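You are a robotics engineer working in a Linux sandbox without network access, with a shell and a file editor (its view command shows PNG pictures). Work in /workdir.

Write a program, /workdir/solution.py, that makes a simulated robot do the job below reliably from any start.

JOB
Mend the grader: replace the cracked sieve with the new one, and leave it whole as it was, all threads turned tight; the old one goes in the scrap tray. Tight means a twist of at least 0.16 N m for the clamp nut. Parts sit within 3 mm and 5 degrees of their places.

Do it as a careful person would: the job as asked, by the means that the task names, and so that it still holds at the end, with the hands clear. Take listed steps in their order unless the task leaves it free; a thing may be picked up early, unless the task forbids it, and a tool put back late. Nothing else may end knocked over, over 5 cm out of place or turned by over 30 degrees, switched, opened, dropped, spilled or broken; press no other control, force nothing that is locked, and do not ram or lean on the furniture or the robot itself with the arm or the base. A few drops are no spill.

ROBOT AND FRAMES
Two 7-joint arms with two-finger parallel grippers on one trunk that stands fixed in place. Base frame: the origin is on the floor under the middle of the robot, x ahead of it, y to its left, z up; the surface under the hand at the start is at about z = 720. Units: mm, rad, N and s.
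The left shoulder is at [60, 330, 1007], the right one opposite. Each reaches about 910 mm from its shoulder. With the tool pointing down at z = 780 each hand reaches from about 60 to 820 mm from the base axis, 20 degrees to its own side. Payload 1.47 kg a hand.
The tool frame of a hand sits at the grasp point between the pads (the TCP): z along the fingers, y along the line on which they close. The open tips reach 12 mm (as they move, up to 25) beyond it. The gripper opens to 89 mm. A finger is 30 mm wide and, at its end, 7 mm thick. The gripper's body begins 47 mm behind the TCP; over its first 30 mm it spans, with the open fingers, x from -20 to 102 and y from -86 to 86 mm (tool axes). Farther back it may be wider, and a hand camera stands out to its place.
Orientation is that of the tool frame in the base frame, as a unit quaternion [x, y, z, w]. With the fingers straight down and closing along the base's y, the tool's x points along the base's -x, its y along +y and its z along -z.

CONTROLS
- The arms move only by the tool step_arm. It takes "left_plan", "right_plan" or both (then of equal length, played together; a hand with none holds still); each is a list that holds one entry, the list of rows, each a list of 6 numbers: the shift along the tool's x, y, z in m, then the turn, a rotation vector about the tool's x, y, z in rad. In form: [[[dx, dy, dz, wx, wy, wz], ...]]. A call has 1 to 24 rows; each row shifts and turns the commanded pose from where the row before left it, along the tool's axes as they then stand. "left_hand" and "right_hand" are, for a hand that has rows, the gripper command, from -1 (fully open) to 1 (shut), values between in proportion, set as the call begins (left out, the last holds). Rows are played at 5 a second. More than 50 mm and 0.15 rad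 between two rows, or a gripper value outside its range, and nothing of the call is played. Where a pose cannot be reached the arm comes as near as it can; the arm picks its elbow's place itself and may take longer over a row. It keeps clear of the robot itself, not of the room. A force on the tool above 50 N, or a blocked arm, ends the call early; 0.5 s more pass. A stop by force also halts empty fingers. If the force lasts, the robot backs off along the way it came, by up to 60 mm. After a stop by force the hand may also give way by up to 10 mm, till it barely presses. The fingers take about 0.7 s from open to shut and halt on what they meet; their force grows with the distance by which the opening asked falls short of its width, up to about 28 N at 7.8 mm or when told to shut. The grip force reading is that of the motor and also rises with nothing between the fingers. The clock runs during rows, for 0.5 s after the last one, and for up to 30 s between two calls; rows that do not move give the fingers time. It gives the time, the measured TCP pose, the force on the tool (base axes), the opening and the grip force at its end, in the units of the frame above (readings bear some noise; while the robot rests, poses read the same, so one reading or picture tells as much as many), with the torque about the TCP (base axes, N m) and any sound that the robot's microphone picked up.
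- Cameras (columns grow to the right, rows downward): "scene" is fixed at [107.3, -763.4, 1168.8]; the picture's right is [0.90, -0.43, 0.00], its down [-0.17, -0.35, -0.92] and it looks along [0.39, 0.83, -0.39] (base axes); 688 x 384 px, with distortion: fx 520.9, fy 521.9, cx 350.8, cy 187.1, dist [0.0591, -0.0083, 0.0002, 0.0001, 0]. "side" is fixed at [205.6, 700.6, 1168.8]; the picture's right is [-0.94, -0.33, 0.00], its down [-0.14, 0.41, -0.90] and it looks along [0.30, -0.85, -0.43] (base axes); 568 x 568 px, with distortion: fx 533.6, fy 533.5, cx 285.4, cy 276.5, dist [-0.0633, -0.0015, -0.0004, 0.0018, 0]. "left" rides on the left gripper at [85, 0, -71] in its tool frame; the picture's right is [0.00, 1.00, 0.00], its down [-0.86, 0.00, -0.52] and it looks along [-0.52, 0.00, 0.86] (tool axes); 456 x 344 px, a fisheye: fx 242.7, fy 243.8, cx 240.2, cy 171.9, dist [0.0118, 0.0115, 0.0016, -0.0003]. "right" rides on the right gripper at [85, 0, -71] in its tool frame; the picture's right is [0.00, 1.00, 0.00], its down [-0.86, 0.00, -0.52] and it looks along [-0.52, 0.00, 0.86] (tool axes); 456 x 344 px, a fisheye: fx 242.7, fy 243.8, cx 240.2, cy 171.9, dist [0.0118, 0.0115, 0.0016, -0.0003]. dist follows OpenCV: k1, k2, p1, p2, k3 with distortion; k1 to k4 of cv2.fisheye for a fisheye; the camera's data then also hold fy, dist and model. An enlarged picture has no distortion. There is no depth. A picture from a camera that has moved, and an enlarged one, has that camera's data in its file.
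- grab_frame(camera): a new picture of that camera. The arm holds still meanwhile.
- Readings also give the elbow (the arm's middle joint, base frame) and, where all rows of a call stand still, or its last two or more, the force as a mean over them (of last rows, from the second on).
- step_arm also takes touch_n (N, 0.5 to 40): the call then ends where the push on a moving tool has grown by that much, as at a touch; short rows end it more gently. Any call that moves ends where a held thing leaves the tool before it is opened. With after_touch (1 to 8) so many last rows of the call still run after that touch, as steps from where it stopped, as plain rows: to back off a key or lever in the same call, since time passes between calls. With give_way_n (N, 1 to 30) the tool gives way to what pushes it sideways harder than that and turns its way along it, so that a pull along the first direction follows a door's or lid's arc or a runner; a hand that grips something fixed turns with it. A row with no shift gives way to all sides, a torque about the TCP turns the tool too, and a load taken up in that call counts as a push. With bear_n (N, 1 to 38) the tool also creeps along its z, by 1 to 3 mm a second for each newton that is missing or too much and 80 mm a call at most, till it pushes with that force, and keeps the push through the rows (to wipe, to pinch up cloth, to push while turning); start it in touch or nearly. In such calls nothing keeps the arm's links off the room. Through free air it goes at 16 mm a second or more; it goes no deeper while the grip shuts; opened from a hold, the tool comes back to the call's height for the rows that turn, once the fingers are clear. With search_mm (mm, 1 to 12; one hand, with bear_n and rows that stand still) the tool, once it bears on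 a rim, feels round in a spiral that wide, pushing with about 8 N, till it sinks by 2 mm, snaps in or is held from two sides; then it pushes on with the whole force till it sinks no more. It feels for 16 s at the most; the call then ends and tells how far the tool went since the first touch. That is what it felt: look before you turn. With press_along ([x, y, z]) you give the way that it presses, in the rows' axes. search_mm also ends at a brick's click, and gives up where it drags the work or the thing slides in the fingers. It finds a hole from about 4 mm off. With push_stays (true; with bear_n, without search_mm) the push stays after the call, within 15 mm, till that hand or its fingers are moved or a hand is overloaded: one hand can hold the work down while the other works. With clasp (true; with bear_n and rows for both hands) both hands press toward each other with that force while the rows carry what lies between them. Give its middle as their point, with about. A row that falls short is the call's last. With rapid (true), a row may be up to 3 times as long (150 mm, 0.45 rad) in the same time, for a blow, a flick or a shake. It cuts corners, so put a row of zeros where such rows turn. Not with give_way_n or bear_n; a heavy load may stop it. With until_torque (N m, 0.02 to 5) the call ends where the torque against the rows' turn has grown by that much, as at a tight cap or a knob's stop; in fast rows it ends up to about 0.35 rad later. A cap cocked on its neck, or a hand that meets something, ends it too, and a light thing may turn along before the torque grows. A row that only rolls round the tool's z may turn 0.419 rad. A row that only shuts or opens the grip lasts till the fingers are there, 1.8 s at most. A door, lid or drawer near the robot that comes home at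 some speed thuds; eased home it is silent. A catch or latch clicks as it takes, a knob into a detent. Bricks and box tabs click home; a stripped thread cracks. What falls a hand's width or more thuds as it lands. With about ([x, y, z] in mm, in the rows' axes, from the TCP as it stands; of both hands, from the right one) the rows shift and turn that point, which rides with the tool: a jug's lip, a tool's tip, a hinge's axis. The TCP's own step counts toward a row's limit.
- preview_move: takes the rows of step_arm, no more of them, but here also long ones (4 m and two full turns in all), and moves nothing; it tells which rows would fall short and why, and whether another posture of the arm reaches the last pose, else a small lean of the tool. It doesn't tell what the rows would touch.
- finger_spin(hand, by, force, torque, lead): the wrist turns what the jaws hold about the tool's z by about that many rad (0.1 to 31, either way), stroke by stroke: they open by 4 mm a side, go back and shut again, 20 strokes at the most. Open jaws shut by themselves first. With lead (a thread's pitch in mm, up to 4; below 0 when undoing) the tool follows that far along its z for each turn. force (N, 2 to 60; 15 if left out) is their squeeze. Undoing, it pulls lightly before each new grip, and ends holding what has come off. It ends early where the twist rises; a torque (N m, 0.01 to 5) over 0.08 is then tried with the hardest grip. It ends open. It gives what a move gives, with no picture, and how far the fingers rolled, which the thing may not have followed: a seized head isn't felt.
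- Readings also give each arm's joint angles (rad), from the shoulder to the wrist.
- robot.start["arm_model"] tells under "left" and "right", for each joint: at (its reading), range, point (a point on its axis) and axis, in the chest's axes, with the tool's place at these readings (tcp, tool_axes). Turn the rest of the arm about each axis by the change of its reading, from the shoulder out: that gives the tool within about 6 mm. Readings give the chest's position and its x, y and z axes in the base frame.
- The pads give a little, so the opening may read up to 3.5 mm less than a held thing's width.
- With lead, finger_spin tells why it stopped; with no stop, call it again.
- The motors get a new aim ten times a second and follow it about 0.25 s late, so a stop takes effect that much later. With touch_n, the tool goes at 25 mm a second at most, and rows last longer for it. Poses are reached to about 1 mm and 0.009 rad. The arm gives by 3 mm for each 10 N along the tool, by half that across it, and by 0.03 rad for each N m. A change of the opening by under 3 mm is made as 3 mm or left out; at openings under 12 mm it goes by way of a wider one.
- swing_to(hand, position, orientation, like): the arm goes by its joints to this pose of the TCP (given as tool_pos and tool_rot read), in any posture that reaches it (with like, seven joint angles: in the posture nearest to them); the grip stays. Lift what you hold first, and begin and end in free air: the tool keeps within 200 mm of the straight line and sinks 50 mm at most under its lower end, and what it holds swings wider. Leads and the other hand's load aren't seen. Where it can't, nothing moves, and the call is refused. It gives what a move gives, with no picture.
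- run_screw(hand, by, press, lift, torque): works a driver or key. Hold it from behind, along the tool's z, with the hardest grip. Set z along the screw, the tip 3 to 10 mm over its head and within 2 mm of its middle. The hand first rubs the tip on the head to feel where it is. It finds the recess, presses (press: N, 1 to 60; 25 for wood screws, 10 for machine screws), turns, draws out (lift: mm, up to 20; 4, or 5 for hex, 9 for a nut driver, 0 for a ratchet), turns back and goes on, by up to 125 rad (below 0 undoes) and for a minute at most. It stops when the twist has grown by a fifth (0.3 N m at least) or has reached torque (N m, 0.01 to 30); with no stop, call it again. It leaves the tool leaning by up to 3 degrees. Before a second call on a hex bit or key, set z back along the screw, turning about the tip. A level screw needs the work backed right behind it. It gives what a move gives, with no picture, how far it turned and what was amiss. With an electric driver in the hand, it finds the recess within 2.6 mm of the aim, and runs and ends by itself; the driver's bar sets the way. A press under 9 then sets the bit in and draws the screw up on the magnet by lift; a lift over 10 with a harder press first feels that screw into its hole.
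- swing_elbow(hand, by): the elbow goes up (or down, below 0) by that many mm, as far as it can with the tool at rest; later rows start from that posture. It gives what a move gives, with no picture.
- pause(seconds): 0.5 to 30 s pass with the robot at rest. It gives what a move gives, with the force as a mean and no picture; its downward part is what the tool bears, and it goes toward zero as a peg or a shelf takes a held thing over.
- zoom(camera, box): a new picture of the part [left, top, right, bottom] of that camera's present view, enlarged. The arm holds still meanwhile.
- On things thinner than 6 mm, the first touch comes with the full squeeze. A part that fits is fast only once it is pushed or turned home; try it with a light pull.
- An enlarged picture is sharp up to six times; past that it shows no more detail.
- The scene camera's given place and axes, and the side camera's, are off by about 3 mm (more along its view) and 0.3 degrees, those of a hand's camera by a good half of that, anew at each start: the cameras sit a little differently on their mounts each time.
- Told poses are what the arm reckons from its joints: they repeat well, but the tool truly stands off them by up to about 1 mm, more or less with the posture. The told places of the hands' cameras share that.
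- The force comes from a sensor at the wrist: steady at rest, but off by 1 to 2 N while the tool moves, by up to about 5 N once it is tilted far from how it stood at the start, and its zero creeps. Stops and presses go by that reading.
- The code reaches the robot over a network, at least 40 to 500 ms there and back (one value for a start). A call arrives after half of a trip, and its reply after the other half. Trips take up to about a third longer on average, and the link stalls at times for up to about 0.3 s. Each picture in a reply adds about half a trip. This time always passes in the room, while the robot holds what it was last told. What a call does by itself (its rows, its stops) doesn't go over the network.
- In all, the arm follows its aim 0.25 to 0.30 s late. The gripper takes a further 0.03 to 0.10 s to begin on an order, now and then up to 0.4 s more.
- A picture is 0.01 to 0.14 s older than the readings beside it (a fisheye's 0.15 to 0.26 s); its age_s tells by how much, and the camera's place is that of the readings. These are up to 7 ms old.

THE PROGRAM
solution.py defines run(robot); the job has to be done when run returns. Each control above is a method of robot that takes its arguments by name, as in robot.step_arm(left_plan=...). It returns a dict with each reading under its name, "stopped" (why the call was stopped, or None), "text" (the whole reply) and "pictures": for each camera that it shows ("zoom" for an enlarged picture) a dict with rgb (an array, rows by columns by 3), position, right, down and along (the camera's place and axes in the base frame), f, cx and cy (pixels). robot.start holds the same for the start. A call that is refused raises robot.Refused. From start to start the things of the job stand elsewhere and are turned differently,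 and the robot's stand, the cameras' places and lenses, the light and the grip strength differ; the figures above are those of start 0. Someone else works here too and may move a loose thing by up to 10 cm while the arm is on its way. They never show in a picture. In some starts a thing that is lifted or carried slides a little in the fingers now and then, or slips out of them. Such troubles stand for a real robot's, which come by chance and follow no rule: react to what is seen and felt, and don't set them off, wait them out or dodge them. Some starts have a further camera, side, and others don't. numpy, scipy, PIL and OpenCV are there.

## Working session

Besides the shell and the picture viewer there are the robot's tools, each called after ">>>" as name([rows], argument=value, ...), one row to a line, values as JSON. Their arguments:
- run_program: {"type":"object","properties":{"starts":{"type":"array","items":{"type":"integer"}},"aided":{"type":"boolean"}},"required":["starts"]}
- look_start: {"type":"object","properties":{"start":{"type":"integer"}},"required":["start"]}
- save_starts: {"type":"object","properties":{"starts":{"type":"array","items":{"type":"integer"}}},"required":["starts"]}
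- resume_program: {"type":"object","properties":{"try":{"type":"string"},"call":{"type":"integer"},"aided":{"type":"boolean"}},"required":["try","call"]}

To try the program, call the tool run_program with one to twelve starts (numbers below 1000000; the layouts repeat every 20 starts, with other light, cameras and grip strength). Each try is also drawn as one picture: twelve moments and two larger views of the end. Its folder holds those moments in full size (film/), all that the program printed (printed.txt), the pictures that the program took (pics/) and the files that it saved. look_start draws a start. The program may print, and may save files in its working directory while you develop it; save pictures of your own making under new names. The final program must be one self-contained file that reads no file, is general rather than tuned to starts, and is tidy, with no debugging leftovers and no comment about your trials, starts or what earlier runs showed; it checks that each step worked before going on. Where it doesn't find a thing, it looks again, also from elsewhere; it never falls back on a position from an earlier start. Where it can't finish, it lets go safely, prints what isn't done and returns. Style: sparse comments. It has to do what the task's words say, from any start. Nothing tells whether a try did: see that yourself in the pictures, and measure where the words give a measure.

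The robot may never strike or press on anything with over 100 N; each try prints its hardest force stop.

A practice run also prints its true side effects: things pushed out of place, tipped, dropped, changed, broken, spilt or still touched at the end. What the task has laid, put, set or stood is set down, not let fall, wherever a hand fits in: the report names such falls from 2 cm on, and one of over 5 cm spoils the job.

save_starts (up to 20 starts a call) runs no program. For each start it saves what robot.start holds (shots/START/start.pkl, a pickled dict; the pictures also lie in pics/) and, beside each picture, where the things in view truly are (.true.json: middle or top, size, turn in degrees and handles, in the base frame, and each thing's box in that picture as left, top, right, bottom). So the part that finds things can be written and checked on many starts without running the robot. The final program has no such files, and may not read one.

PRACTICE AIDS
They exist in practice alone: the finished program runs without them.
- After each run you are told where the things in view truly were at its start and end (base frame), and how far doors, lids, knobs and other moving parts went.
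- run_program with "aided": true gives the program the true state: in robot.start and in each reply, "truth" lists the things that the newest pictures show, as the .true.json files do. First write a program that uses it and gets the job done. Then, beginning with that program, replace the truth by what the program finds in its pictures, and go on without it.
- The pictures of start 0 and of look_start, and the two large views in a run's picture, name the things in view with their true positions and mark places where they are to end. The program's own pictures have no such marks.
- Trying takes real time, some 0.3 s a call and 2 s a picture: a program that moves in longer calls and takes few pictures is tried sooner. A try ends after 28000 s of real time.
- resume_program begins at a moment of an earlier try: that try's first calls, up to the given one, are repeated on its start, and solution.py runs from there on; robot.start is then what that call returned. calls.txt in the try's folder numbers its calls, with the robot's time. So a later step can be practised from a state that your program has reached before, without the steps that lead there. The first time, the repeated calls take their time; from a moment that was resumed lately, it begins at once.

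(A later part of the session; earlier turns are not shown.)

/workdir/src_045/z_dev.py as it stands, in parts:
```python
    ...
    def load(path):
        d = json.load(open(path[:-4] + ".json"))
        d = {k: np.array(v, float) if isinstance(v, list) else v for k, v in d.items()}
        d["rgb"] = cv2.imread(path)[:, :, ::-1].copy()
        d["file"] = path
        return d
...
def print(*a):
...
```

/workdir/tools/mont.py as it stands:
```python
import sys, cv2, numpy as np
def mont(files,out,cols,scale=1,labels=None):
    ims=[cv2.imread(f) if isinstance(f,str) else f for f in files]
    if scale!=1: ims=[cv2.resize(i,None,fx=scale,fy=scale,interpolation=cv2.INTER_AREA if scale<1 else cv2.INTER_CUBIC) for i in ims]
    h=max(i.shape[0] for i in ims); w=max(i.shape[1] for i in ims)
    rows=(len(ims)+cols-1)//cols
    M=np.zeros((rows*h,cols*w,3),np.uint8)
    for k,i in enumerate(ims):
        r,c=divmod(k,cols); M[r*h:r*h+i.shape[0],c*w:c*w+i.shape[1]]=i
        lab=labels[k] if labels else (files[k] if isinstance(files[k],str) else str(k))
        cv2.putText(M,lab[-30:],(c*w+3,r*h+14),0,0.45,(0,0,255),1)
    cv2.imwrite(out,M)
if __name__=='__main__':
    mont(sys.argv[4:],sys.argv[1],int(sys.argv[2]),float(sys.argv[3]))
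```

>>> run_program(starts=[4017,4037,4057,4005,4025,4001,4009,4004,4013,4015,4006,4019])

```text
start 4017: the program ran to its end; ended at 613 s after 330 calls; force stops 0; side effects: none; picture: runs/045_start4017/film.png
truly, at the start (base frame, mm): green sieve middle [607.0, -100.0, 759.0], turned -90.0 degrees; blue sieve middle [607.0, -100.0, 780.0], turned -90.0 degrees; new sieve middle [610.0, -300.0, 733.0], turned -29.0 degrees; red sieve middle [607.0, -100.0, 822.0], turned -90.0 degrees; grader lid middle [607.0, -100.0, 844.0], turned -90.0 degrees; clamp nut middle [607.0, -100.0, 869.0], turned -90.0 degrees; cracked sieve middle [607.0, -100.0, 801.0], turned -90.0 degrees; scrap tray top [560.0, 170.0, 724.0], turned -77.0 degrees; scrap tray middle [560.0, 170.0, 737.0], turned -77.0 degrees; grader base middle [607.0, -100.0, 795.0], turned -90.0 degrees; thumb nut middle [547.0, 330.0, 728.0], turned -90.0 degrees; red plug middle [494.0, -446.0, 726.0], turned 0.0 degrees; spindle middle [697.0, 325.0, 765.0], turned -90.0 degrees; thumb nut middle [547.0, 410.0, 728.0], turned -90.0 degrees; blue plug middle [588.0, -474.0, 726.0], turned 0.0 degrees
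truly, at the end (base frame, mm): green sieve middle [607.0, -100.0, 759.0], turned -90.0 degrees; blue sieve middle [607.0, -101.0, 780.0], turned -91.0 degrees; new sieve middle [607.0, -100.0, 801.0], turned -89.0 degrees; red sieve middle [606.0, -101.0, 822.0], turned -90.0 degrees; grader lid middle [607.0, -100.0, 844.0], turned -90.0 degrees; clamp nut middle [607.0, -100.0, 868.0], turned 45.0 degrees; cracked sieve middle [561.0, 171.0, 737.0], turned -55.0 degrees; scrap tray top [560.0, 170.0, 724.0], turned -77.0 degrees; red plug middle [494.0, -446.0, 726.0], turned 0.0 degrees; black plug middle [447.0, -556.0, 726.0], turned 0.0 degrees; thumb nut middle [547.0, 410.0, 728.0], turned -90.0 degrees; thumb nut middle [547.0, 330.0, 728.0], turned -90.0 degrees; blue plug middle [588.0, -474.0, 726.0], turned 0.0 degrees; green plug middle [541.0, -647.0, 726.0], turned 0.0 degrees; spindle middle [697.0, 325.0, 765.0], turned -90.0 degrees; cup die middle [697.0, 410.0, 756.0], turned -90.0 degrees
Looking again: the red sieve is not where it was.
The grader is mended.

start 4037: the program ran to its end; ended at 636 s after 321 calls; force stops 0; side effects: none; picture: runs/045_start4037/film.png
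truly, at the start (base frame, mm): green sieve middle [607.0, -100.0, 759.0], turned -90.0 degrees; blue sieve middle [607.0, -100.0, 780.0], turned -90.0 degrees; new sieve middle [610.0, -300.0, 733.0], turned -29.0 degrees; red sieve middle [607.0, -100.0, 822.0], turned -90.0 degrees; grader lid middle [607.0, -100.0, 844.0], turned -90.0 degrees; clamp nut middle [607.0, -100.0, 869.0], turned -90.0 degrees; cracked sieve middle [607.0, -100.0, 801.0], turned -90.0 degrees; scrap tray top [560.0, 170.0, 724.0], turned -77.0 degrees; scrap tray middle [560.0, 170.0, 737.0], turned -77.0 degrees; thumb nut middle [547.0, 330.0, 728.0], turned -90.0 degrees; red plug middle [494.0, -446.0, 726.0], turned 0.0 degrees; grader base middle [607.0, -100.0, 795.0], turned -90.0 degrees; spindle middle [697.0, 325.0, 765.0], turned -90.0 degrees; blue plug middle [588.0, -474.0, 726.0], turned 0.0 degrees; thumb nut middle [547.0, 410.0, 728.0], turned -90.0 degrees
truly, at the end (base frame, mm): green sieve middle [607.0, -100.0, 759.0], turned -90.0 degrees; blue sieve middle [607.0, -100.0, 780.0], turned -90.0 degrees; new sieve middle [608.0, -100.0, 801.0], turned -89.0 degrees; red sieve middle [608.0, -100.0, 822.0], turned -92.0 degrees; grader lid middle [607.0, -101.0, 844.0], turned -90.0 degrees; clamp nut middle [607.0, -100.0, 868.0], turned 50.0 degrees; cracked sieve middle [563.0, 170.0, 737.0], turned -50.0 degrees; scrap tray top [560.0, 170.0, 724.0], turned -77.0 degrees; red plug middle [494.0, -446.0, 726.0], turned 0.0 degrees; black plug middle [447.0, -556.0, 726.0], turned 0.0 degrees; thumb nut middle [547.0, 410.0, 728.0], turned -90.0 degrees; thumb nut middle [547.0, 330.0, 728.0], turned -90.0 degrees; blue plug middle [588.0, -474.0,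 726.0], turned 0.0 degrees; spindle middle [697.0, 325.0, 765.0], turned -90.0 degrees; cup die middle [697.0, 410.0, 756.0], turned -90.0 degrees; scrap tray middle [560.0, 170.0, 737.0], turned -77.0 degrees
The grader is mended.

start 4057: the program ran to its end; ended at 681 s after 324 calls; force stops 0; side effects: none; picture: runs/045_start4057/film.png
truly, at the start (base frame, mm): green sieve middle [607.0, -100.0, 759.0], turned -90.0 degrees; blue sieve middle [607.0, -100.0, 780.0], turned -90.0 degrees; new sieve middle [610.0, -300.0, 733.0], turned -29.0 degrees; red sieve middle [607.0, -100.0, 822.0], turned -90.0 degrees; grader lid middle [607.0, -100.0, 844.0], turned -90.0 degrees; clamp nut middle [607.0, -100.0, 869.0], turned -90.0 degrees; cracked sieve middle [607.0, -100.0, 801.0], turned -90.0 degrees; scrap tray top [560.0, 170.0, 724.0], turned -77.0 degrees; scrap tray middle [560.0, 170.0, 737.0], turned -77.0 degrees; grader base middle [607.0, -100.0, 795.0], turned -90.0 degrees; red plug middle [494.0, -446.0, 726.0], turned 0.0 degrees; thumb nut middle [547.0, 330.0, 728.0], turned -90.0 degrees; spindle middle [697.0, 325.0, 765.0], turned -90.0 degrees; blue plug middle [588.0, -474.0, 726.0], turned 0.0 degrees
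truly, at the end (base frame, mm): green sieve middle [607.0, -100.0, 759.0], turned -90.0 degrees; blue sieve middle [607.0, -100.0, 780.0], turned -90.0 degrees; new sieve middle [607.0, -101.0, 801.0], turned -89.0 degrees; red sieve middle [606.0, -100.0, 822.0], turned -91.0 degrees; grader lid middle [606.0, -100.0, 844.0], turned -91.0 degrees; clamp nut middle [607.0, -100.0, 868.0], turned 47.0 degrees; cracked sieve middle [561.0, 171.0, 737.0], turned -54.0 degrees; scrap tray top [560.0, 170.0, 724.0], turned -77.0 degrees; red plug middle [494.0, -446.0, 726.0], turned 0.0 degrees; black plug middle [447.0, -556.0, 726.0], turned 0.0 degrees; thumb nut middle [547.0, 410.0, 728.0], turned -90.0 degrees; thumb nut middle [547.0, 330.0, 728.0], turned -90.0 degrees; blue plug middle [588.0, -474.0, 726.0], turned 0.0 degrees; green plug middle [541.0, -647.0, 726.0], turned 0.0 degrees; spindle middle [697.0, 325.0, 765.0], turned -90.0 degrees; cup die middle [697.0, 410.0, 756.0], turned -90.0 degrees
The grader is mended.

start 4005: the program ran to its end; ended at 583 s after 323 calls; force stops 0; side effects: none; picture: runs/045_start4005/film.png
truly, at the start (base frame, mm): green sieve middle [607.0, -100.0, 759.0], turned -90.0 degrees; blue sieve middle [607.0, -100.0, 780.0], turned -90.0 degrees; new sieve middle [586.0, -285.0, 733.0], turned -95.0 degrees; red sieve middle [607.0, -100.0, 822.0], turned -90.0 degrees; grader lid middle [607.0, -100.0, 844.0], turned -90.0 degrees; clamp nut middle [607.0, -100.0, 869.0], turned -90.0 degrees; cracked sieve middle [607.0, -100.0, 801.0], turned -90.0 degrees; scrap tray top [616.0, 163.0, 724.0], turned -95.0 degrees; red plug middle [494.0, -446.0, 726.0], turned 0.0 degrees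; scrap tray middle [616.0, 163.0, 737.0], turned -95.0 degrees; blue plug middle [588.0, -474.0, 726.0], turned 0.0 degrees; black plug middle [447.0, -556.0, 726.0], turned 0.0 degrees; thumb nut middle [547.0, 330.0, 728.0], turned -90.0 degrees; grader base middle [607.0, -100.0, 795.0], turned -90.0 degrees; spindle middle [697.0, 325.0, 765.0], turned -90.0 degrees; thumb nut middle [547.0, 410.0, 728.0], turned -90.0 degrees
truly, at the end (base frame, mm): green sieve middle [607.0, -100.0, 759.0], turned -90.0 degrees; blue sieve middle [607.0, -100.0, 780.0], turned -90.0 degrees; new sieve middle [607.0, -100.0, 801.0], turned -90.0 degrees; red sieve middle [607.0, -101.0, 822.0], turned -91.0 degrees; grader lid middle [607.0, -101.0, 844.0], turned -98.0 degrees; clamp nut middle [607.0, -100.0, 868.0], turned 52.0 degrees; cracked sieve middle [618.0, 165.0, 737.0], turned -36.0 degrees; scrap tray top [616.0, 163.0, 724.0], turned -95.0 degrees; red plug middle [494.0, -446.0, 726.0], turned 0.0 degrees; black plug middle [447.0, -556.0, 726.0], turned 0.0 degrees; thumb nut middle [547.0, 410.0, 728.0], turned -90.0 degrees; thumb nut middle [547.0, 330.0, 728.0], turned -90.0 degrees; blue plug middle [588.0, -474.0, 726.0], turned 0.0 degrees; green plug middle [541.0, -647.0, 726.0], turned 0.0 degrees; spindle middle [697.0, 325.0, 765.0], turned -90.0 degrees; cup die middle [697.0, 410.0, 756.0], turned -90.0 degrees
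The grader is mended.

start 4025: the program ran to its end; ended at 698 s after 330 calls; force stops 0; side effects: none; picture: runs/045_start4025/film.png
truly, at the start (base frame, mm): green sieve middle [607.0, -100.0, 759.0], turned -90.0 degrees; blue sieve middle [607.0, -100.0, 780.0], turned -90.0 degrees; new sieve middle [586.0, -285.0, 733.0], turned -95.0 degrees; red sieve middle [607.0, -100.0, 822.0], turned -90.0 degrees; grader lid middle [607.0, -100.0, 844.0], turned -90.0 degrees; clamp nut middle [607.0, -100.0, 869.0], turned -90.0 degrees; cracked sieve middle [607.0, -100.0, 801.0], turned -90.0 degrees; scrap tray top [616.0, 163.0, 724.0], turned -95.0 degrees; red plug middle [494.0, -446.0, 726.0], turned 0.0 degrees; scrap tray middle [616.0, 163.0, 737.0], turned -95.0 degrees; grader base middle [607.0, -100.0, 795.0], turned -90.0 degrees; thumb nut middle [547.0, 330.0, 728.0], turned -90.0 degrees
truly, at the end (base frame, mm): green sieve middle [607.0, -100.0, 759.0], turned -90.0 degrees; blue sieve middle [608.0, -100.0, 780.0], turned -90.0 degrees; new sieve middle [608.0, -100.0, 801.0], turned -89.0 degrees; red sieve middle [607.0, -100.0, 822.0], turned -91.0 degrees; grader lid middle [608.0, -100.0, 844.0], turned -91.0 degrees; clamp nut middle [607.0, -100.0, 868.0], turned 47.0 degrees; cracked sieve middle [619.0, 165.0, 737.0], turned -66.0 degrees; scrap tray top [616.0, 163.0, 724.0], turned -95.0 degrees; red plug middle [494.0, -446.0, 726.0], turned 0.0 degrees; black plug middle [447.0, -556.0, 726.0], turned 0.0 degrees; thumb nut middle [547.0, 410.0, 728.0], turned -90.0 degrees; thumb nut middle [547.0, 330.0, 728.0], turned -90.0 degrees; blue plug middle [588.0, -474.0, 726.0], turned 0.0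 degrees; green plug middle [541.0, -647.0, 726.0], turned 0.0 degrees; spindle middle [697.0, 325.0, 765.0], turned -90.0 degrees; cup die middle [697.0, 410.0, 756.0], turned -90.0 degrees
The grader is mended.

start 4001: the program ran to its end; ended at 659 s after 319 calls; force stops 0; side effects: none; picture: runs/045_start4001/film.png
truly, at the start (base frame, mm): green sieve middle [607.0, 50.0, 759.0], turned -90.0 degrees; blue sieve middle [607.0, 50.0, 780.0], turned -90.0 degrees; new sieve middle [506.0, -111.0, 733.0], turned -163.0 degrees; red sieve middle [607.0, 50.0, 822.0], turned -90.0 degrees; grader lid middle [607.0, 50.0, 844.0], turned -90.0 degrees; clamp nut middle [607.0, 50.0, 869.0], turned -90.0 degrees; cracked sieve middle [607.0, 50.0, 801.0], turned -90.0 degrees; scrap tray top [706.0, 242.0, 724.0], turned -87.0 degrees; red plug middle [494.0, -296.0, 726.0], turned 0.0 degrees; grader base middle [607.0, 50.0, 795.0], turned -90.0 degrees
truly, at the end (base frame, mm): green sieve middle [608.0, 51.0, 759.0], turned -90.0 degrees; blue sieve middle [608.0, 50.0, 780.0], turned -90.0 degrees; new sieve middle [608.0, 50.0, 801.0], turned -89.0 degrees; red sieve middle [607.0, 50.0, 822.0], turned -89.0 degrees; grader lid middle [608.0, 50.0, 844.0], turned -89.0 degrees; clamp nut middle [608.0, 51.0, 868.0], turned 20.0 degrees; cracked sieve middle [709.0, 245.0, 737.0], turned -65.0 degrees; scrap tray top [706.0, 242.0, 724.0], turned -87.0 degrees; black plug middle [447.0, -406.0, 726.0], turned 0.0 degrees; red plug middle [494.0, -296.0, 726.0], turned 0.0 degrees; green plug middle [541.0, -496.0, 726.0], turned 0.0 degrees; thumb nut middle [547.0, 480.0, 728.0], turned -90.0 degrees; thumb nut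 middle [547.0, 560.0, 728.0], turned -90.0 degrees; blue plug middle [588.0, -324.0, 726.0], turned 0.0 degrees; spindle middle [697.0, 475.0, 765.0], turned -90.0 degrees
The grader is mended.

start 4009: the program ran to its end; ended at 691 s after 314 calls; force stops 0; side effects: none; picture: runs/045_start4009/film.png
truly, at the start (base frame, mm): green sieve middle [607.0, -50.0, 759.0], turned -90.0 degrees; blue sieve middle [607.0, -50.0, 780.0], turned -90.0 degrees; new sieve middle [528.0, -236.0, 733.0], turned -33.0 degrees; red sieve middle [607.0, -50.0, 822.0], turned -90.0 degrees; grader lid middle [607.0, -50.0, 844.0], turned -90.0 degrees; clamp nut middle [607.0, -50.0, 869.0], turned -90.0 degrees; cracked sieve middle [607.0, -50.0, 801.0], turned -90.0 degrees; scrap tray top [654.0, 194.0, 724.0], turned -53.0 degrees; red plug middle [494.0, -396.0, 726.0], turned 0.0 degrees; blue plug middle [588.0, -424.0, 726.0], turned 0.0 degrees; black plug middle [447.0, -506.0, 726.0], turned 0.0 degrees; grader base middle [607.0, -50.0, 795.0], turned -90.0 degrees; green plug middle [541.0, -597.0, 726.0], turned 0.0 degrees
truly, at the end (base frame, mm): green sieve middle [607.0, -50.0, 759.0], turned -90.0 degrees; blue sieve middle [607.0, -50.0, 780.0], turned -90.0 degrees; new sieve middle [607.0, -49.0, 801.0], turned -90.0 degrees; red sieve middle [607.0, -49.0, 822.0], turned -90.0 degrees; grader lid middle [607.0, -49.0, 844.0], turned -91.0 degrees; clamp nut middle [607.0, -50.0, 868.0], turned 49.0 degrees; cracked sieve middle [655.0, 195.0, 737.0], turned -69.0 degrees; scrap tray top [654.0, 194.0, 724.0], turned -53.0 degrees; black plug middle [447.0, -506.0, 726.0], turned 0.0 degrees; red plug middle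 [494.0, -396.0, 726.0], turned 0.0 degrees; thumb nut middle [547.0, 460.0, 728.0], turned -90.0 degrees; thumb nut middle [547.0, 380.0, 728.0], turned -90.0 degrees; blue plug middle [588.0, -424.0, 726.0], turned 0.0 degrees; green plug middle [541.0, -597.0, 726.0], turned 0.0 degrees; spindle middle [697.0, 375.0, 765.0], turned -90.0 degrees; cup die middle [697.0, 460.0, 756.0], turned -90.0 degrees
The grader is mended.

start 4004: the program ran to its end; ended at 746 s after 369 calls; force stops 0; side effects: none; picture: runs/045_start4004/film.png
truly, at the start (base frame, mm): green sieve middle [607.0, 50.0, 759.0], turned -90.0 degrees; blue sieve middle [607.0, 50.0, 780.0], turned -90.0 degrees; new sieve middle [560.0, -116.0, 733.0], turned 122.0 degrees; red sieve middle [607.0, 50.0, 822.0], turned -90.0 degrees; grader lid middle [607.0, 50.0, 844.0], turned -90.0 degrees; clamp nut middle [607.0, 50.0, 869.0], turned -90.0 degrees; cracked sieve middle [607.0, 50.0, 801.0], turned -90.0 degrees; scrap tray top [586.0, 278.0, 724.0], turned -119.0 degrees; scrap tray middle [586.0, 278.0, 737.0], turned -119.0 degrees; grader base middle [607.0, 50.0, 795.0], turned -90.0 degrees; thumb nut middle [547.0, 480.0, 728.0], turned -90.0 degrees; red plug middle [494.0, -296.0, 726.0], turned 0.0 degrees
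truly, at the end (base frame, mm): green sieve middle [607.0, 50.0, 759.0], turned -89.0 degrees; blue sieve middle [607.0, 50.0, 780.0], turned -90.0 degrees; new sieve middle [607.0, 51.0, 801.0], turned -89.0 degrees; red sieve middle [608.0, 50.0, 822.0], turned -89.0 degrees; grader lid middle [608.0, 50.0, 844.0], turned -88.0 degrees; clamp nut middle [607.0, 50.0, 868.0], turned 40.0 degrees; cracked sieve middle [588.0, 279.0, 737.0], turned -72.0 degrees; scrap tray top [586.0, 278.0, 724.0], turned -119.0 degrees; black plug middle [447.0, -406.0, 726.0], turned 0.0 degrees; red plug middle [494.0, -296.0, 726.0], turned 0.0 degrees; thumb nut middle [547.0, 480.0, 728.0], turned -90.0 degrees; green plug middle [541.0, -497.0, 726.0], turned 0.0 degrees; thumb nut middle [547.0, 560.0, 728.0], turned -90.0 degrees; blue plug middle [588.0, -324.0, 726.0], turned 0.0 degrees; scrap tray middle [586.0, 278.0, 737.0], turned -119.0 degrees; spindle middle [697.0, 475.0, 765.0], turned -90.0 degrees
Looking again: the new sieve has left the fingers.
Looking again: the red sieve has left the fingers.
Looking again: the clamp nut has left the fingers.
The grader is mended.

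start 4013: the program ran to its end; ended at 756 s after 338 calls; force stops 0; side effects: none; picture: runs/045_start4013/film.png
truly, at the start (base frame, mm): green sieve middle [557.0, 0.0, 759.0], turned -90.0 degrees; blue sieve middle [557.0, 0.0, 780.0], turned -90.0 degrees; new sieve middle [466.0, -209.0, 733.0], turned -142.0 degrees; red sieve middle [557.0, 0.0, 822.0], turned -90.0 degrees; grader lid middle [557.0, 0.0, 844.0], turned -90.0 degrees; clamp nut middle [557.0, 0.0, 869.0], turned -90.0 degrees; cracked sieve middle [557.0, 0.0, 801.0], turned -90.0 degrees; scrap tray top [506.0, 197.0, 724.0], turned -102.0 degrees; grader base middle [557.0, 0.0, 795.0], turned -90.0 degrees; red plug middle [444.0, -346.0, 726.0], turned 0.0 degrees; blue plug middle [538.0, -374.0, 726.0], turned 0.0 degrees; scrap tray middle [506.0, 197.0, 737.0], turned -102.0 degrees; black plug middle [397.0, -456.0, 726.0], turned 0.0 degrees; leaflet middle [800.0, 20.0, 853.0], turned -93.0 degrees
truly, at the end (base frame, mm): green sieve middle [557.0, -1.0, 759.0], turned -91.0 degrees; blue sieve middle [557.0, -1.0, 780.0], turned -91.0 degrees; new sieve middle [557.0, -1.0, 801.0], turned -91.0 degrees; red sieve middle [558.0, -1.0, 822.0], turned -89.0 degrees; grader lid middle [558.0, -1.0, 844.0], turned -91.0 degrees; clamp nut middle [557.0, -1.0, 868.0], turned 23.0 degrees; cracked sieve middle [508.0, 198.0, 737.0], turned -74.0 degrees; scrap tray top [506.0, 197.0, 724.0], turned -102.0 degrees; black plug middle [397.0, -456.0, 726.0], turned 0.0 degrees; red plug middle [444.0, -346.0, 726.0], turned 0.0 degrees; thumb nut middle [497.0, 430.0, 728.0], turned -90.0 degrees; thumb nut middle [497.0, 510.0, 728.0], turned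 -90.0 degrees; green plug middle [491.0, -547.0, 726.0], turned 0.0 degrees; blue plug middle [538.0, -374.0, 726.0], turned 0.0 degrees; spindle middle [647.0, 425.0, 765.0], turned -90.0 degrees; scrap tray middle [506.0, 197.0, 737.0], turned -102.0 degrees
Looking again: the clamp nut is not where it was.
The grader is mended.

start 4015: the program ran to its end; ended at 627 s after 324 calls; force stops 0; side effects: none; picture: runs/045_start4015/film.png
truly, at the start (base frame, mm): green sieve middle [557.0, -100.0, 759.0], turned -90.0 degrees; blue sieve middle [557.0, -100.0, 780.0], turned -90.0 degrees; new sieve middle [510.0, -298.0, 733.0], turned -124.0 degrees; red sieve middle [557.0, -100.0, 822.0], turned -90.0 degrees; grader lid middle [557.0, -100.0, 844.0], turned -90.0 degrees; clamp nut middle [557.0, -100.0, 869.0], turned -90.0 degrees; cracked sieve middle [557.0, -100.0, 801.0], turned -90.0 degrees; scrap tray top [539.0, 141.0, 724.0], turned -70.0 degrees; scrap tray middle [539.0, 141.0, 737.0], turned -70.0 degrees; red plug middle [444.0, -446.0, 726.0], turned 0.0 degrees; blue plug middle [538.0, -474.0, 726.0], turned 0.0 degrees; thumb nut middle [497.0, 330.0, 728.0], turned -90.0 degrees; spindle middle [647.0, 325.0, 765.0], turned -90.0 degrees; black plug middle [397.0, -556.0, 726.0], turned 0.0 degrees; grader base middle [557.0, -100.0, 795.0], turned -90.0 degrees; thumb nut middle [497.0, 410.0, 728.0], turned -90.0 degrees
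truly, at the end (base frame, mm): green sieve middle [557.0, -100.0, 759.0], turned -90.0 degrees; blue sieve middle [557.0, -99.0, 780.0], turned -90.0 degrees; new sieve middle [557.0, -100.0, 801.0], turned -90.0 degrees; red sieve middle [557.0, -99.0, 822.0], turned -91.0 degrees; grader lid middle [558.0, -99.0, 844.0], turned -91.0 degrees; clamp nut middle [557.0, -100.0, 868.0], turned 45.0 degrees; cracked sieve middle [543.0, 142.0, 737.0], turned -88.0 degrees; scrap tray top [539.0, 141.0, 724.0], turned -70.0 degrees; red plug middle [444.0, -446.0, 726.0], turned 0.0 degrees; black plug middle [397.0, -556.0, 726.0], turned 0.0 degrees; thumb nut middle [497.0, 410.0, 728.0], turned -90.0 degrees; thumb nut middle [497.0, 330.0, 728.0], turned -90.0 degrees; blue plug middle [538.0, -474.0, 726.0], turned 0.0 degrees; green plug middle [491.0, -647.0, 726.0], turned 0.0 degrees; spindle middle [647.0, 325.0, 765.0], turned -90.0 degrees; cup die middle [647.0, 410.0, 756.0], turned -90.0 degrees
The grader is mended.

start 4006: the program ran to its end; ended at 616 s after 318 calls; force stops 0; side effects: none; picture: runs/045_start4006/film.png
truly, at the start (base frame, mm): green sieve middle [557.0, -50.0, 759.0], turned -90.0 degrees; blue sieve middle [557.0, -50.0, 780.0], turned -90.0 degrees; new sieve middle [526.0, -248.0, 733.0], turned -154.0 degrees; red sieve middle [557.0, -50.0, 822.0], turned -90.0 degrees; grader lid middle [557.0, -50.0, 844.0], turned -90.0 degrees; clamp nut middle [557.0, -50.0, 869.0], turned -90.0 degrees; cracked sieve middle [557.0, -50.0, 801.0], turned -90.0 degrees; scrap tray top [480.0, 197.0, 724.0], turned -109.0 degrees; scrap tray middle [480.0, 197.0, 737.0], turned -109.0 degrees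; grader base middle [557.0, -50.0, 795.0], turned -90.0 degrees
truly, at the end (base frame, mm): green sieve middle [557.0, -51.0, 759.0], turned -90.0 degrees; blue sieve middle [557.0, -51.0, 780.0], turned -90.0 degrees; new sieve middle [557.0, -51.0, 801.0], turned -91.0 degrees; red sieve middle [557.0, -50.0, 822.0], turned -90.0 degrees; grader lid middle [556.0, -50.0, 844.0], turned -92.0 degrees; clamp nut middle [557.0, -51.0, 868.0], turned 52.0 degrees; cracked sieve middle [481.0, 199.0, 737.0], turned -71.0 degrees; scrap tray top [480.0, 197.0, 724.0], turned -109.0 degrees; black plug middle [397.0, -506.0, 726.0], turned 0.0 degrees; red plug middle [444.0, -396.0, 726.0], turned 0.0 degrees; thumb nut middle [497.0, 460.0, 728.0], turned -90.0 degrees; thumb nut middle [497.0, 380.0, 728.0], turned -90.0 degrees; blue plug middle [538.0, -424.0, 726.0], turned 0.0 degrees; green plug middle [491.0, -597.0, 726.0], turned 0.0 degrees; spindle middle [647.0, 375.0, 765.0], turned -90.0 degrees; scrap tray middle [480.0, 197.0, 737.0], turned -109.0 degrees
The grader is mended.

start 4019: the program ran to its end; ended at 667 s after 319 calls; force stops 0; side effects: none; picture: runs/045_start4019/film.png
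truly, at the start (base frame, mm): green sieve middle [507.0, -50.0, 759.0], turned -90.0 degrees; blue sieve middle [507.0, -50.0, 780.0], turned -90.0 degrees; new sieve middle [440.0, -228.0, 733.0], turned 122.0 degrees; red sieve middle [507.0, -50.0, 822.0], turned -90.0 degrees; grader lid middle [507.0, -50.0, 844.0], turned -90.0 degrees; clamp nut middle [507.0, -50.0, 869.0], turned -90.0 degrees; cracked sieve middle [507.0, -50.0, 801.0], turned -90.0 degrees; scrap tray top [427.0, 127.0, 724.0], turned -94.0 degrees; scrap tray middle [427.0, 127.0, 737.0], turned -94.0 degrees; grader base middle [507.0, -50.0, 795.0], turned -90.0 degrees; spindle middle [597.0, 375.0, 765.0], turned -90.0 degrees; red plug middle [394.0, -396.0, 726.0], turned 0.0 degrees; thumb nut middle [447.0, 380.0, 728.0], turned -90.0 degrees; leaflet middle [759.0, -57.0, 853.0], turned -79.0 degrees; blue plug middle [488.0, -424.0, 726.0], turned 0.0 degrees; die block middle [597.0, 415.0, 738.0], turned -90.0 degrees
truly, at the end (base frame, mm): green sieve middle [507.0, -50.0, 759.0], turned -90.0 degrees; blue sieve middle [507.0, -50.0, 780.0], turned -90.0 degrees; new sieve middle [507.0, -50.0, 801.0], turned -90.0 degrees; red sieve middle [507.0, -50.0, 822.0], turned -91.0 degrees; grader lid middle [507.0, -50.0, 844.0], turned -91.0 degrees; clamp nut middle [507.0, -50.0, 868.0], turned 49.0 degrees; cracked sieve middle [429.0, 129.0, 737.0], turned -80.0 degrees; scrap tray top [427.0, 127.0, 724.0], turned -94.0 degrees; red plug middle [394.0, -396.0, 726.0], turned 0.0 degrees; black plug middle [347.0, -506.0, 726.0], turned 0.0 degrees; thumb nut middle [447.0, 460.0, 728.0], turned -90.0 degrees; thumb nut middle [447.0, 380.0, 728.0], turned -90.0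 degrees; blue plug middle [488.0, -424.0, 726.0], turned 0.0 degrees; green plug middle [441.0, -597.0, 726.0], turned 0.0 degrees; spindle middle [597.0, 375.0, 765.0], turned -90.0 degrees; cup die middle [597.0, 460.0, 756.0], turned -90.0 degrees
The grader is mended.
```

```bash
cd /workdir; cmp solution.py runs/045_start4005/solution.py && echo "solution.py is the tested one"; mkdir -p src_045 && cp src/*.py src_045/ && cp solution.py src_045/solution_final.py; ls runs/045_start4005/pics/*.png | xargs -n1 basename | tr '\n' ' '; echo; sed -n 120,348p src/a_vision.py
```

```text
solution.py is the tested one
000_left.png 000_right.png 000_scene.png 000_side.png 006_left.png 011_right.png 015_zoom.png 018_zoom.png 020_zoom.png 030_zoom.png 035_zoom.png 106_zoom.png 113_zoom.png 116_zoom.png 121_zoom.png 124_zoom.png 129_zoom.png 136_zoom.png 139_zoom.png 144_zoom.png 147_zoom.png 153_zoom.png 159_zoom.png 164_zoom.png 168_zoom.png 172_zoom.png 176_zoom.png 183_zoom.png 190_zoom.png 194_zoom.png 199_left.png 202_zoom.png 208_zoom.png 215_zoom.png 219_zoom.png 224_zoom.png 230_zoom.png 233_zoom.png 239_zoom.png 243_zoom.png 247_zoom.png 253_zoom.png 256_zoom.png 261_zoom.png 266_zoom.png 270_zoom.png 278_zoom.png 283_zoom.png 287_zoom.png 291_zoom.png 365_zoom.png 368_left.png 

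    def sample(self, image, points):
        """Values of the image at the points; NaN outside it."""
        uv = np.clip(self.project(points), -9, 9999).astype(np.float32)
        flat = uv.reshape(-1, 2)
        rows = np.resize(flat, (-(-len(flat) // 1024), 1024, 2))
        got = cv2.remap(image, rows, None, cv2.INTER_LINEAR, borderValue=(np.nan,) * 3)
        return got.reshape(-1, *image.shape[2:])[:len(flat)].reshape(*uv.shape[:-1], *image.shape[2:])

    def fingers_hide(self, points):
        hidden = np.zeros(points.shape[:-1], bool)
        if self.tool is not None:
            position, axes, opening = self.tool
            eye, ray = (self.eye - position) @ axes, (points - self.eye) @ axes
            tip = fingertip(opening)
            for x in (17, 0, -17):
                t = (x - eye[0]) / np.minimum(ray[..., 0], -1e-6)
                out, z = np.abs(eye[1] + t * ray[..., 1]) - opening / 2, eye[2] + t * ray[..., 2]
                hidden |= (z < tip + 2) & (out > -2) & (out < 16 + 1.5 * np.maximum(0, tip - 30 - z))
                hidden |= z < -42
        return hidden


# ---------------------------------------------------------------- shapes

def plain(angle):
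    return 1.0


def lobed(angle):
    return 1 + 0.0675 * (np.cos(6 * angle) - 1)


def square(angle):
    return (np.cos(angle) ** 16 + np.sin(angle) ** 16) ** (-1 / 16)


class Shape:
    """Rings of (inner radius, outer radius, foot, top), the first one the widest, with rows of holes in a floor."""

    def __init__(self, colour, contrast, rings, holes=(), form=plain, period=0.0, bore=None):
        self.colour, self.contrast, self.rings, self.holes = colour, contrast, rings, holes
        self.form, self.period, self.bore = form, period, bore
        _, radius, self.low, self.high = rings[0]
        self.height = max(r[3] for r in rings)
        self.rim = ring(radius, 0, 120)
        self.rim *= np.reshape(self.swell(self.rim), (-1, 1))
        self.radius = np.linalg.norm(self.rim, axis=1).max()
        loops = [self.rim + self.high * UP, self.rim + self.low * UP]
        for count, radius, size in holes:
            loops += [middle + ring(size / 2, z, 14) for middle in ring(radius, 0, count) for z in (0, 3)]
        self.points = np.vstack(loops)
        self.tangents = unit(np.vstack([np.roll(p, -1, 0) - np.roll(p, 1, 0) for p in loops]))
        self.on_rim = np.arange(len(self.points)) < 2 * len(self.rim)

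    def swell(self, p):
        return self.form(np.arctan2(p[..., 1], p[..., 0]))

    def pierced(self, p, yaw=0.0):
        r, angle = np.hypot(p[..., 0], p[..., 1]), np.arctan2(p[..., 1], p[..., 0]) - yaw
        inside = np.zeros(angle.shape, bool)
        for count, radius, size in self.holes:
            a = wrap(angle, 2 * np.pi / count)
            inside |= np.hypot(r * np.cos(a) - radius, r * np.sin(a)) < size / 2
        return inside

    def hit(self, eye, points, floor=True):
        """Whether the rays from the eye through the points meet the shape (in its own frame)."""
        ray = points - eye
        ray = ray / np.minimum(ray[:, 2:], -1e-6)
        met = np.zeros(len(points), bool)
        for inner, outer, foot, top in self.rings:
            if floor or top > 3:
                levels = np.linspace(foot, top, int((top - foot) / 1.5) + 2)
                p = eye + (levels - eye[2])[:, None, None] * ray
                r = np.hypot(p[..., 0], p[..., 1]) / self.swell(p)
                solid = (r >= inner) & (r <= outer)
                met |= (solid & ~self.pierced(p) if top <= 3 else solid).any(0)
        return met

    def hides(self, pose, eye, points):
        axes = axes_of(pose)
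        return self.hit((eye - pose[:3]) @ axes, (points - pose[:3]) @ axes)


SIEVE_RINGS = [(53, 56, 6, 27), (49, 52.5, 0, 9), (0, 50, 0, 3), (0, 10, 0, 20)]
YELLOW = Shape("yellow", 0.3, SIEVE_RINGS, [(13, 38.8, 16), (6, 20.3, 16)], period=2 * np.pi)
RED = Shape("red", 0.3, SIEVE_RINGS, [(10, 36.7, 20)], period=np.pi / 5)
LID = Shape("cream", 0.08, [(0, 56, 6, 9.7), (0, 52.5, 0, 6), (0, 15, 9, 28)], bore=(5.7, 28))
NUT = Shape("dark", 0.5, [(0, 20, 4, 19), (0, 13, 0, 4)], form=lobed, period=np.pi / 3)
BASE = Shape("dark", 0.3, [(0, 70, 0, 10)])
COLUMN = Shape("dark", 0.3, [(0, 57, 12, 120), (0, 22, 120, 168)])
TRAY = Shape("dark", 0.15, [(75, 80, 0, 35), (0, 78, 0, 4)], form=square, period=np.pi / 2)
BANDS = ("green", "blue", "yellow", "red")


def outline(view, shape, pose, blockers=()):
    """The visible silhouette: indices of the shape's points, and outward directions in its frame."""
    axes = axes_of(pose)
    eye = (view.eye - pose[:3]) @ axes
    side = unit(np.cross(shape.points - eye, shape.tangents))
    a, b = shape.hit(eye, shape.points + 0.3 * side), shape.hit(eye, shape.points - 0.3 * side)
    out = np.where(a[:, None], -side, side)
    keep = a != b
    for shift in (-2, 2):
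        p = (shape.points + shift * out) @ axes.T + pose[:3]
        keep &= np.isfinite(view.sample(view.rgb[..., 0], p)) & ~view.fingers_hide(p)
        for other, other_pose in blockers:
            keep &= ~other.hides(other_pose, view.eye, p)
    return np.flatnonzero(keep), out[keep]


def trace(view, shape, pose, reach, blockers=(), rim_only=False):
    """Edges near the silhouette, as model points and the planes (camera frame) they should lie in."""
    index, out = outline(view, shape, pose, blockers)
    if rim_only:
        index, out = index[shape.on_rim[index]], out[shape.on_rim[index]]
    if len(index) < 8:
        return np.zeros((0, 3)), np.zeros((0, 3)), 0
    axes = axes_of(pose)
    p = shape.points[index] @ axes.T + pose[:3]
    out, along = out @ axes.T, shape.tangents[index] @ axes.T
    s = np.arange(-reach - 0.5, reach + 0.55, 0.1)
    lines = p[:, None] + s[:, None] * out[:, None]
    image = tint(view.rgb, shape.colour)
    profile = np.mean([view.sample(image, lines + d * along[:, None]) for d in (-0.7, 0, 0.7)], 0)
    drop = np.nan_to_num(profile[:, :-6] - profile[:, 6:])
    drop = cv2.GaussianBlur(drop.astype(np.float32), (7, 1), 1.5)
    peak = drop.argmax(1)
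    strength = drop.max(1)
    good = (peak > 0) & (peak < drop.shape[1] - 1) & (strength > max(0.8, 0.15 * np.median(strength)))
    seen = p + s[peak + 3][:, None] * out
    planes = unit(np.cross(seen - view.eye, along)) @ view.axes
    return shape.points[index][good], planes[good], len(index)


def misses(points, planes, pose, eye, axes):
    return (((points @ axes_of(pose).T + pose[:3] - eye) @ axes) * planes).sum(1)


def softened(errors, reach):
    e = errors / (reach / 6)
    return np.sign(e) * np.sqrt(np.log1p(e * e))


def fit(view, shape, pose, sigma, blockers=(), reaches=(4, 2, 1.2), rim_only=False):
    """Refine a pose; sigma is how well each of its values is known. Also gives the share of edges that agree."""
    start, sigma = np.array(pose, float), np.maximum(sigma, 1e-6)
    pose, share = start, 0.0
    for reach in reaches:
        points, planes, count = trace(view, shape, pose, reach, blockers, rim_only)
        if len(points) < 8:
            return start, 0.0

        def errors(x):
            return np.append(softened(misses(points, planes, start + x * sigma, view.eye, view.axes), reach), x)

        pose = start + least_squares(errors, (pose - start) / sigma, max_nfev=30).x * sigma
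        share = np.sum(np.abs(misses(points, planes, pose, view.eye, view.axes)) < 0.5) / count
    return pose, share


def best_of(fits):
    return max(fits, key=lambda found: found[1])


def best_fit(view, shape, pose, sigma):
    """A shining wall can pass for the rim, so the fit is begun in several ways."""
    flat = fit(view, shape, pose, np.multiply(sigma, [1, 1, 0, 0, 0, 0]), (), (5, 2.5), True)[0]
    ways = [(flat, (2, 1.2)), (pose, (3, 1.5, 1.2)), (pose, (7, 3, 1.5, 1.2))]
    return best_of(fit(view, shape, start, sigma, (), reaches, True) for start, reaches in ways)


def fit_nut(view, poses, sigma):
    """The best fit from any of the poses, each tried with the lobes turned four ways."""
    starts = [pose + level((0, 0), 0, turn) for pose in poses for turn in np.arange(4) * NUT.period / 4]
    return best_of(fit(view, NUT, start, sigma) for start in starts)


def fit_fallen(view, shape, pose, blockers):
    """A round part that seems to stand at a level pose may lean on something, or lie on top of it."""
    middle = pose[:3] + shape.high * UP
    ray = (view.eye - middle) / (view.eye - middle)[2]
    ways = [(np.zeros(3), rise) for rise in (0, 12, 24)]
    ways += [(lean, 52 * np.sin(angle)) for angle in (0.15, 0.33, 0.5) for lean in ring(angle, 0, 8)]
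    starts = [[*middle + rise * ray - shape.high * rot(lean)[:, 2], *lean[:2], pose[5]] for lean, rise in ways]
    fits = [fit(view, shape, start, [8, 8, 8, 0.15, 0.15, 0], blockers, (12, 6, 3, 1.5), True) for start in starts]
    return max(fits, key=lambda found: found[1] - 0.2 * lean_of(found[0]))


def looks_right(view, shape, pose):
    """Whether a round part's rim has its colour and its hub shows the dark bore."""
    def seen(radius, z):
        return np.median(view.sample(view.log, ring(radius, z) @ axes_of(pose).T + pose[:3]), 0)

    rim, hub = seen(54.5, shape.high), shape.rings[-1][3]
    colour = next((name for name in ("yellow", "red") if tint(rim, name) > 0.45), "cream")
    return colour == shape.colour and tint(seen(2, hub) - seen(8.5, hub), "dark") > 0.3


def fit_mount(views, items, rise):
    """Correct a hand camera's mount from views all round parts on one axis.

    items are (shape, pose, play, blockers); rise is how well their height is known.
    Gives the correction, the poses and the share of edges that agree in the worst view.
    """
    sigma = np.array([9, 9, rise] + [2] * 3 + [0.003] * 3
                     + [s for item in items for s in (item[2], item[2], 0.2, 0.2)])

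    def unpack(x):
        x = x * sigma
        return x[3:9], [item[1] + level(x[:2] + own[:2], x[2] + own[2], own[3])
                        for item, own in zip(items, x[9:].reshape(-1, 4))]

    def gaps(x):
        fix, poses = unpack(x)
        return [np.concatenate([misses(*edges[:2], pose, *view.mounted(fix)) for edges, pose in zip(row, poses)])
                for view, row in zip(views, seen)]

    x = np.zeros(len(sigma))
    for reach in (5, 3, 1.5, 1.2):
        fix, poses = unpack(x)
        for view in views:
            view.eye, view.axes = view.mounted(fix)
        seen = [[trace(view, item[0], pose, reach, item[3], True) for item, pose in zip(items, poses)]
                for view in views]
        x = least_squares(lambda x: np.append(0.3 * softened(np.concatenate(gaps(x)), reach), x), x, max_nfev=30).x
    shares = [np.sum(np.abs(e) < 0.5) / max(1, sum(edges[2] for edges in row)) for e, row in zip(gaps(x), seen)]
    return (*unpack(x), min(shares))
```

View /workdir/runs/045_start4005/film.png

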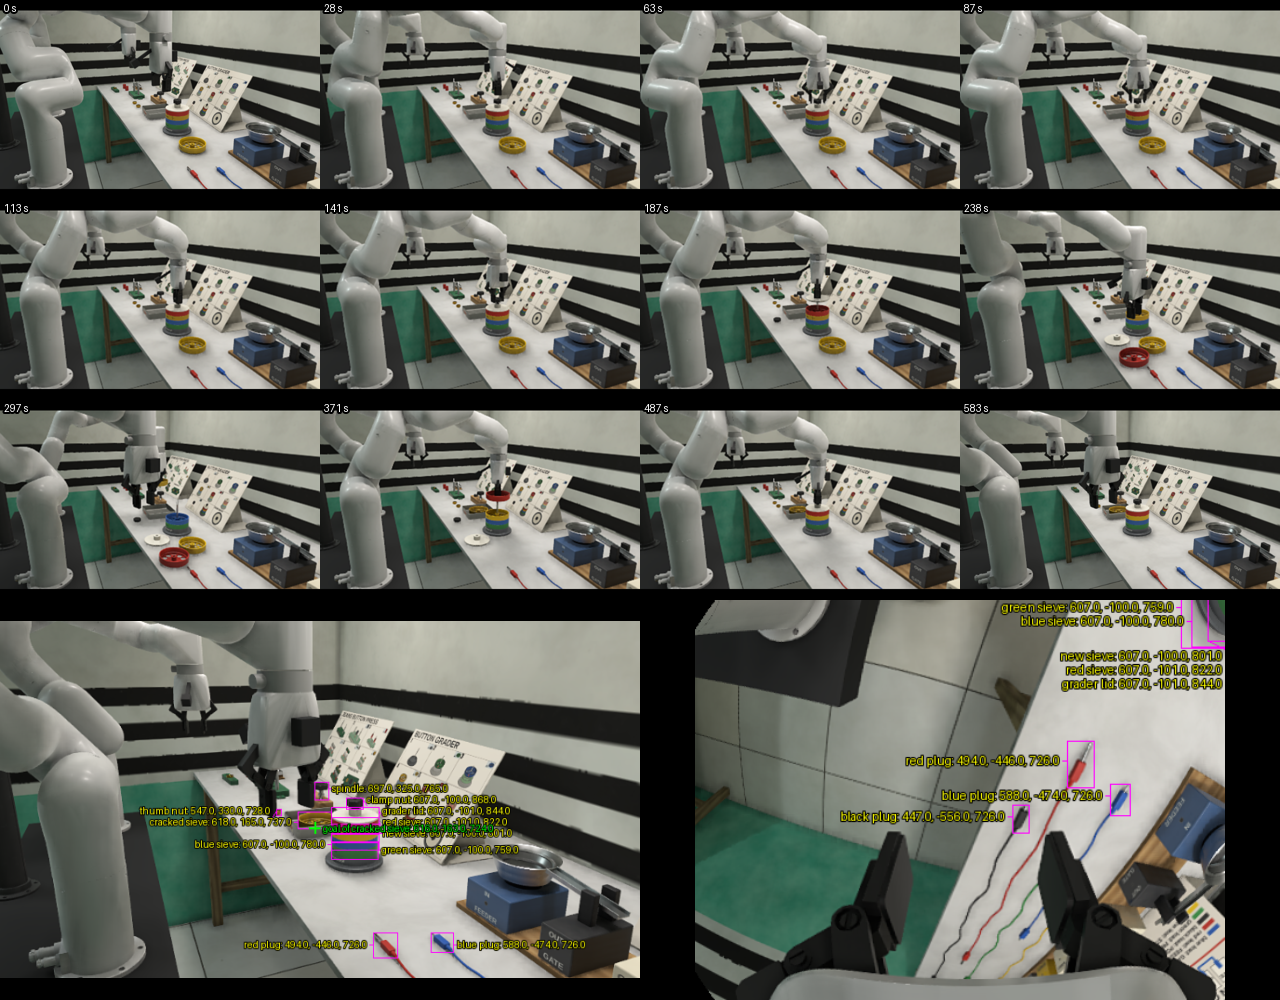

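View /workdir/runs/045_start4004/film.png

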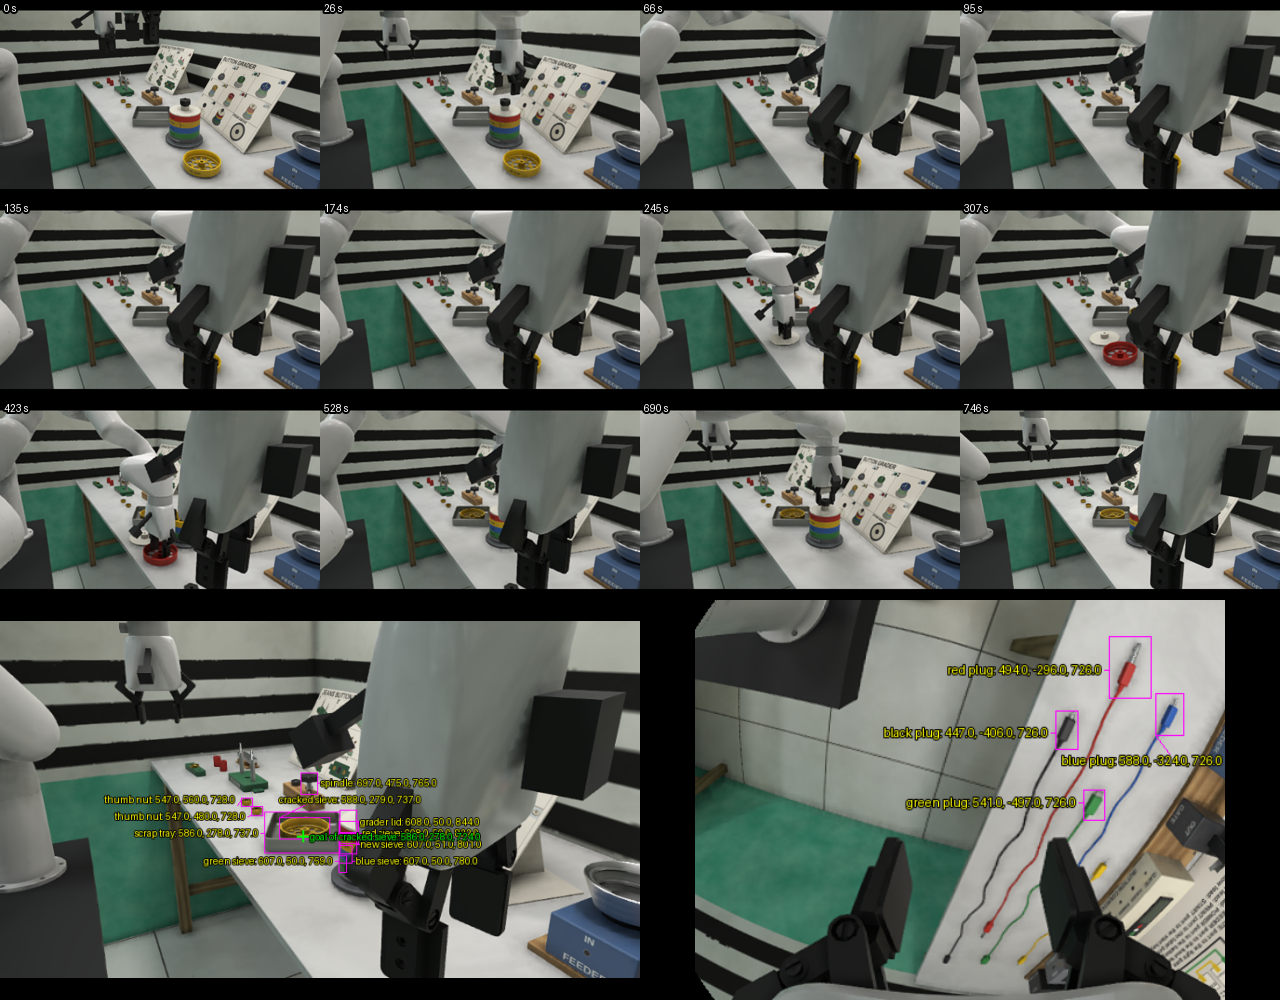

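```bash
cd /workdir; python - <<'E'
import sys; sys.path.insert(0,'/workdir/tools')
from mont import mont
import cv2
fs=[f'/workdir/runs/045_start4005/pics/{n}_zoom.png' for n in (121,129,136,256,266,270)]
ims=[cv2.imread(f) for f in fs]
ims=[cv2.resize(i,None,fx=480/max(i.shape[:2]),fy=480/max(i.shape[:2]),interpolation=cv2.INTER_AREA) for i in ims]
mont(ims,'/workdir/view/a.png',3,1,[f[-12:] for f in fs])
E
python - <<'E'
import json
d=json.load(open('/workdir/shots/5/pics/000_scene.true.json'))
things=d if isinstance(d,list) else d.get('things',d)
for t in things:
    if any(k in str(t.get('name')) for k in ('lid','new sieve','clamp nut')): print(t)
E
```

```text
{'name': 'new sieve', 'centre': [586.0, -285.0, 733.0], 'size': [112.0, 112.0, 27.0], 'yaw': -95.0, 'tilt': 0, 'foot_top_z': [720.0, 747.0], 'box': [388, 298, 470, 361]}
{'name': 'grader lid', 'centre': [607.0, -100.0, 844.0], 'size': [112.0, 112.0, 28.0], 'yaw': -90.0, 'tilt': 0, 'foot_top_z': [830.0, 858.0], 'box': [352, 198, 418, 225]}
{'name': 'clamp nut', 'centre': [607.0, -100.0, 869.0], 'size': [40.0, 40.0, 20.0], 'yaw': -90.0, 'tilt': 0, 'foot_top_z': [859.0, 879.0], 'box': [374, 184, 396, 201]}
```

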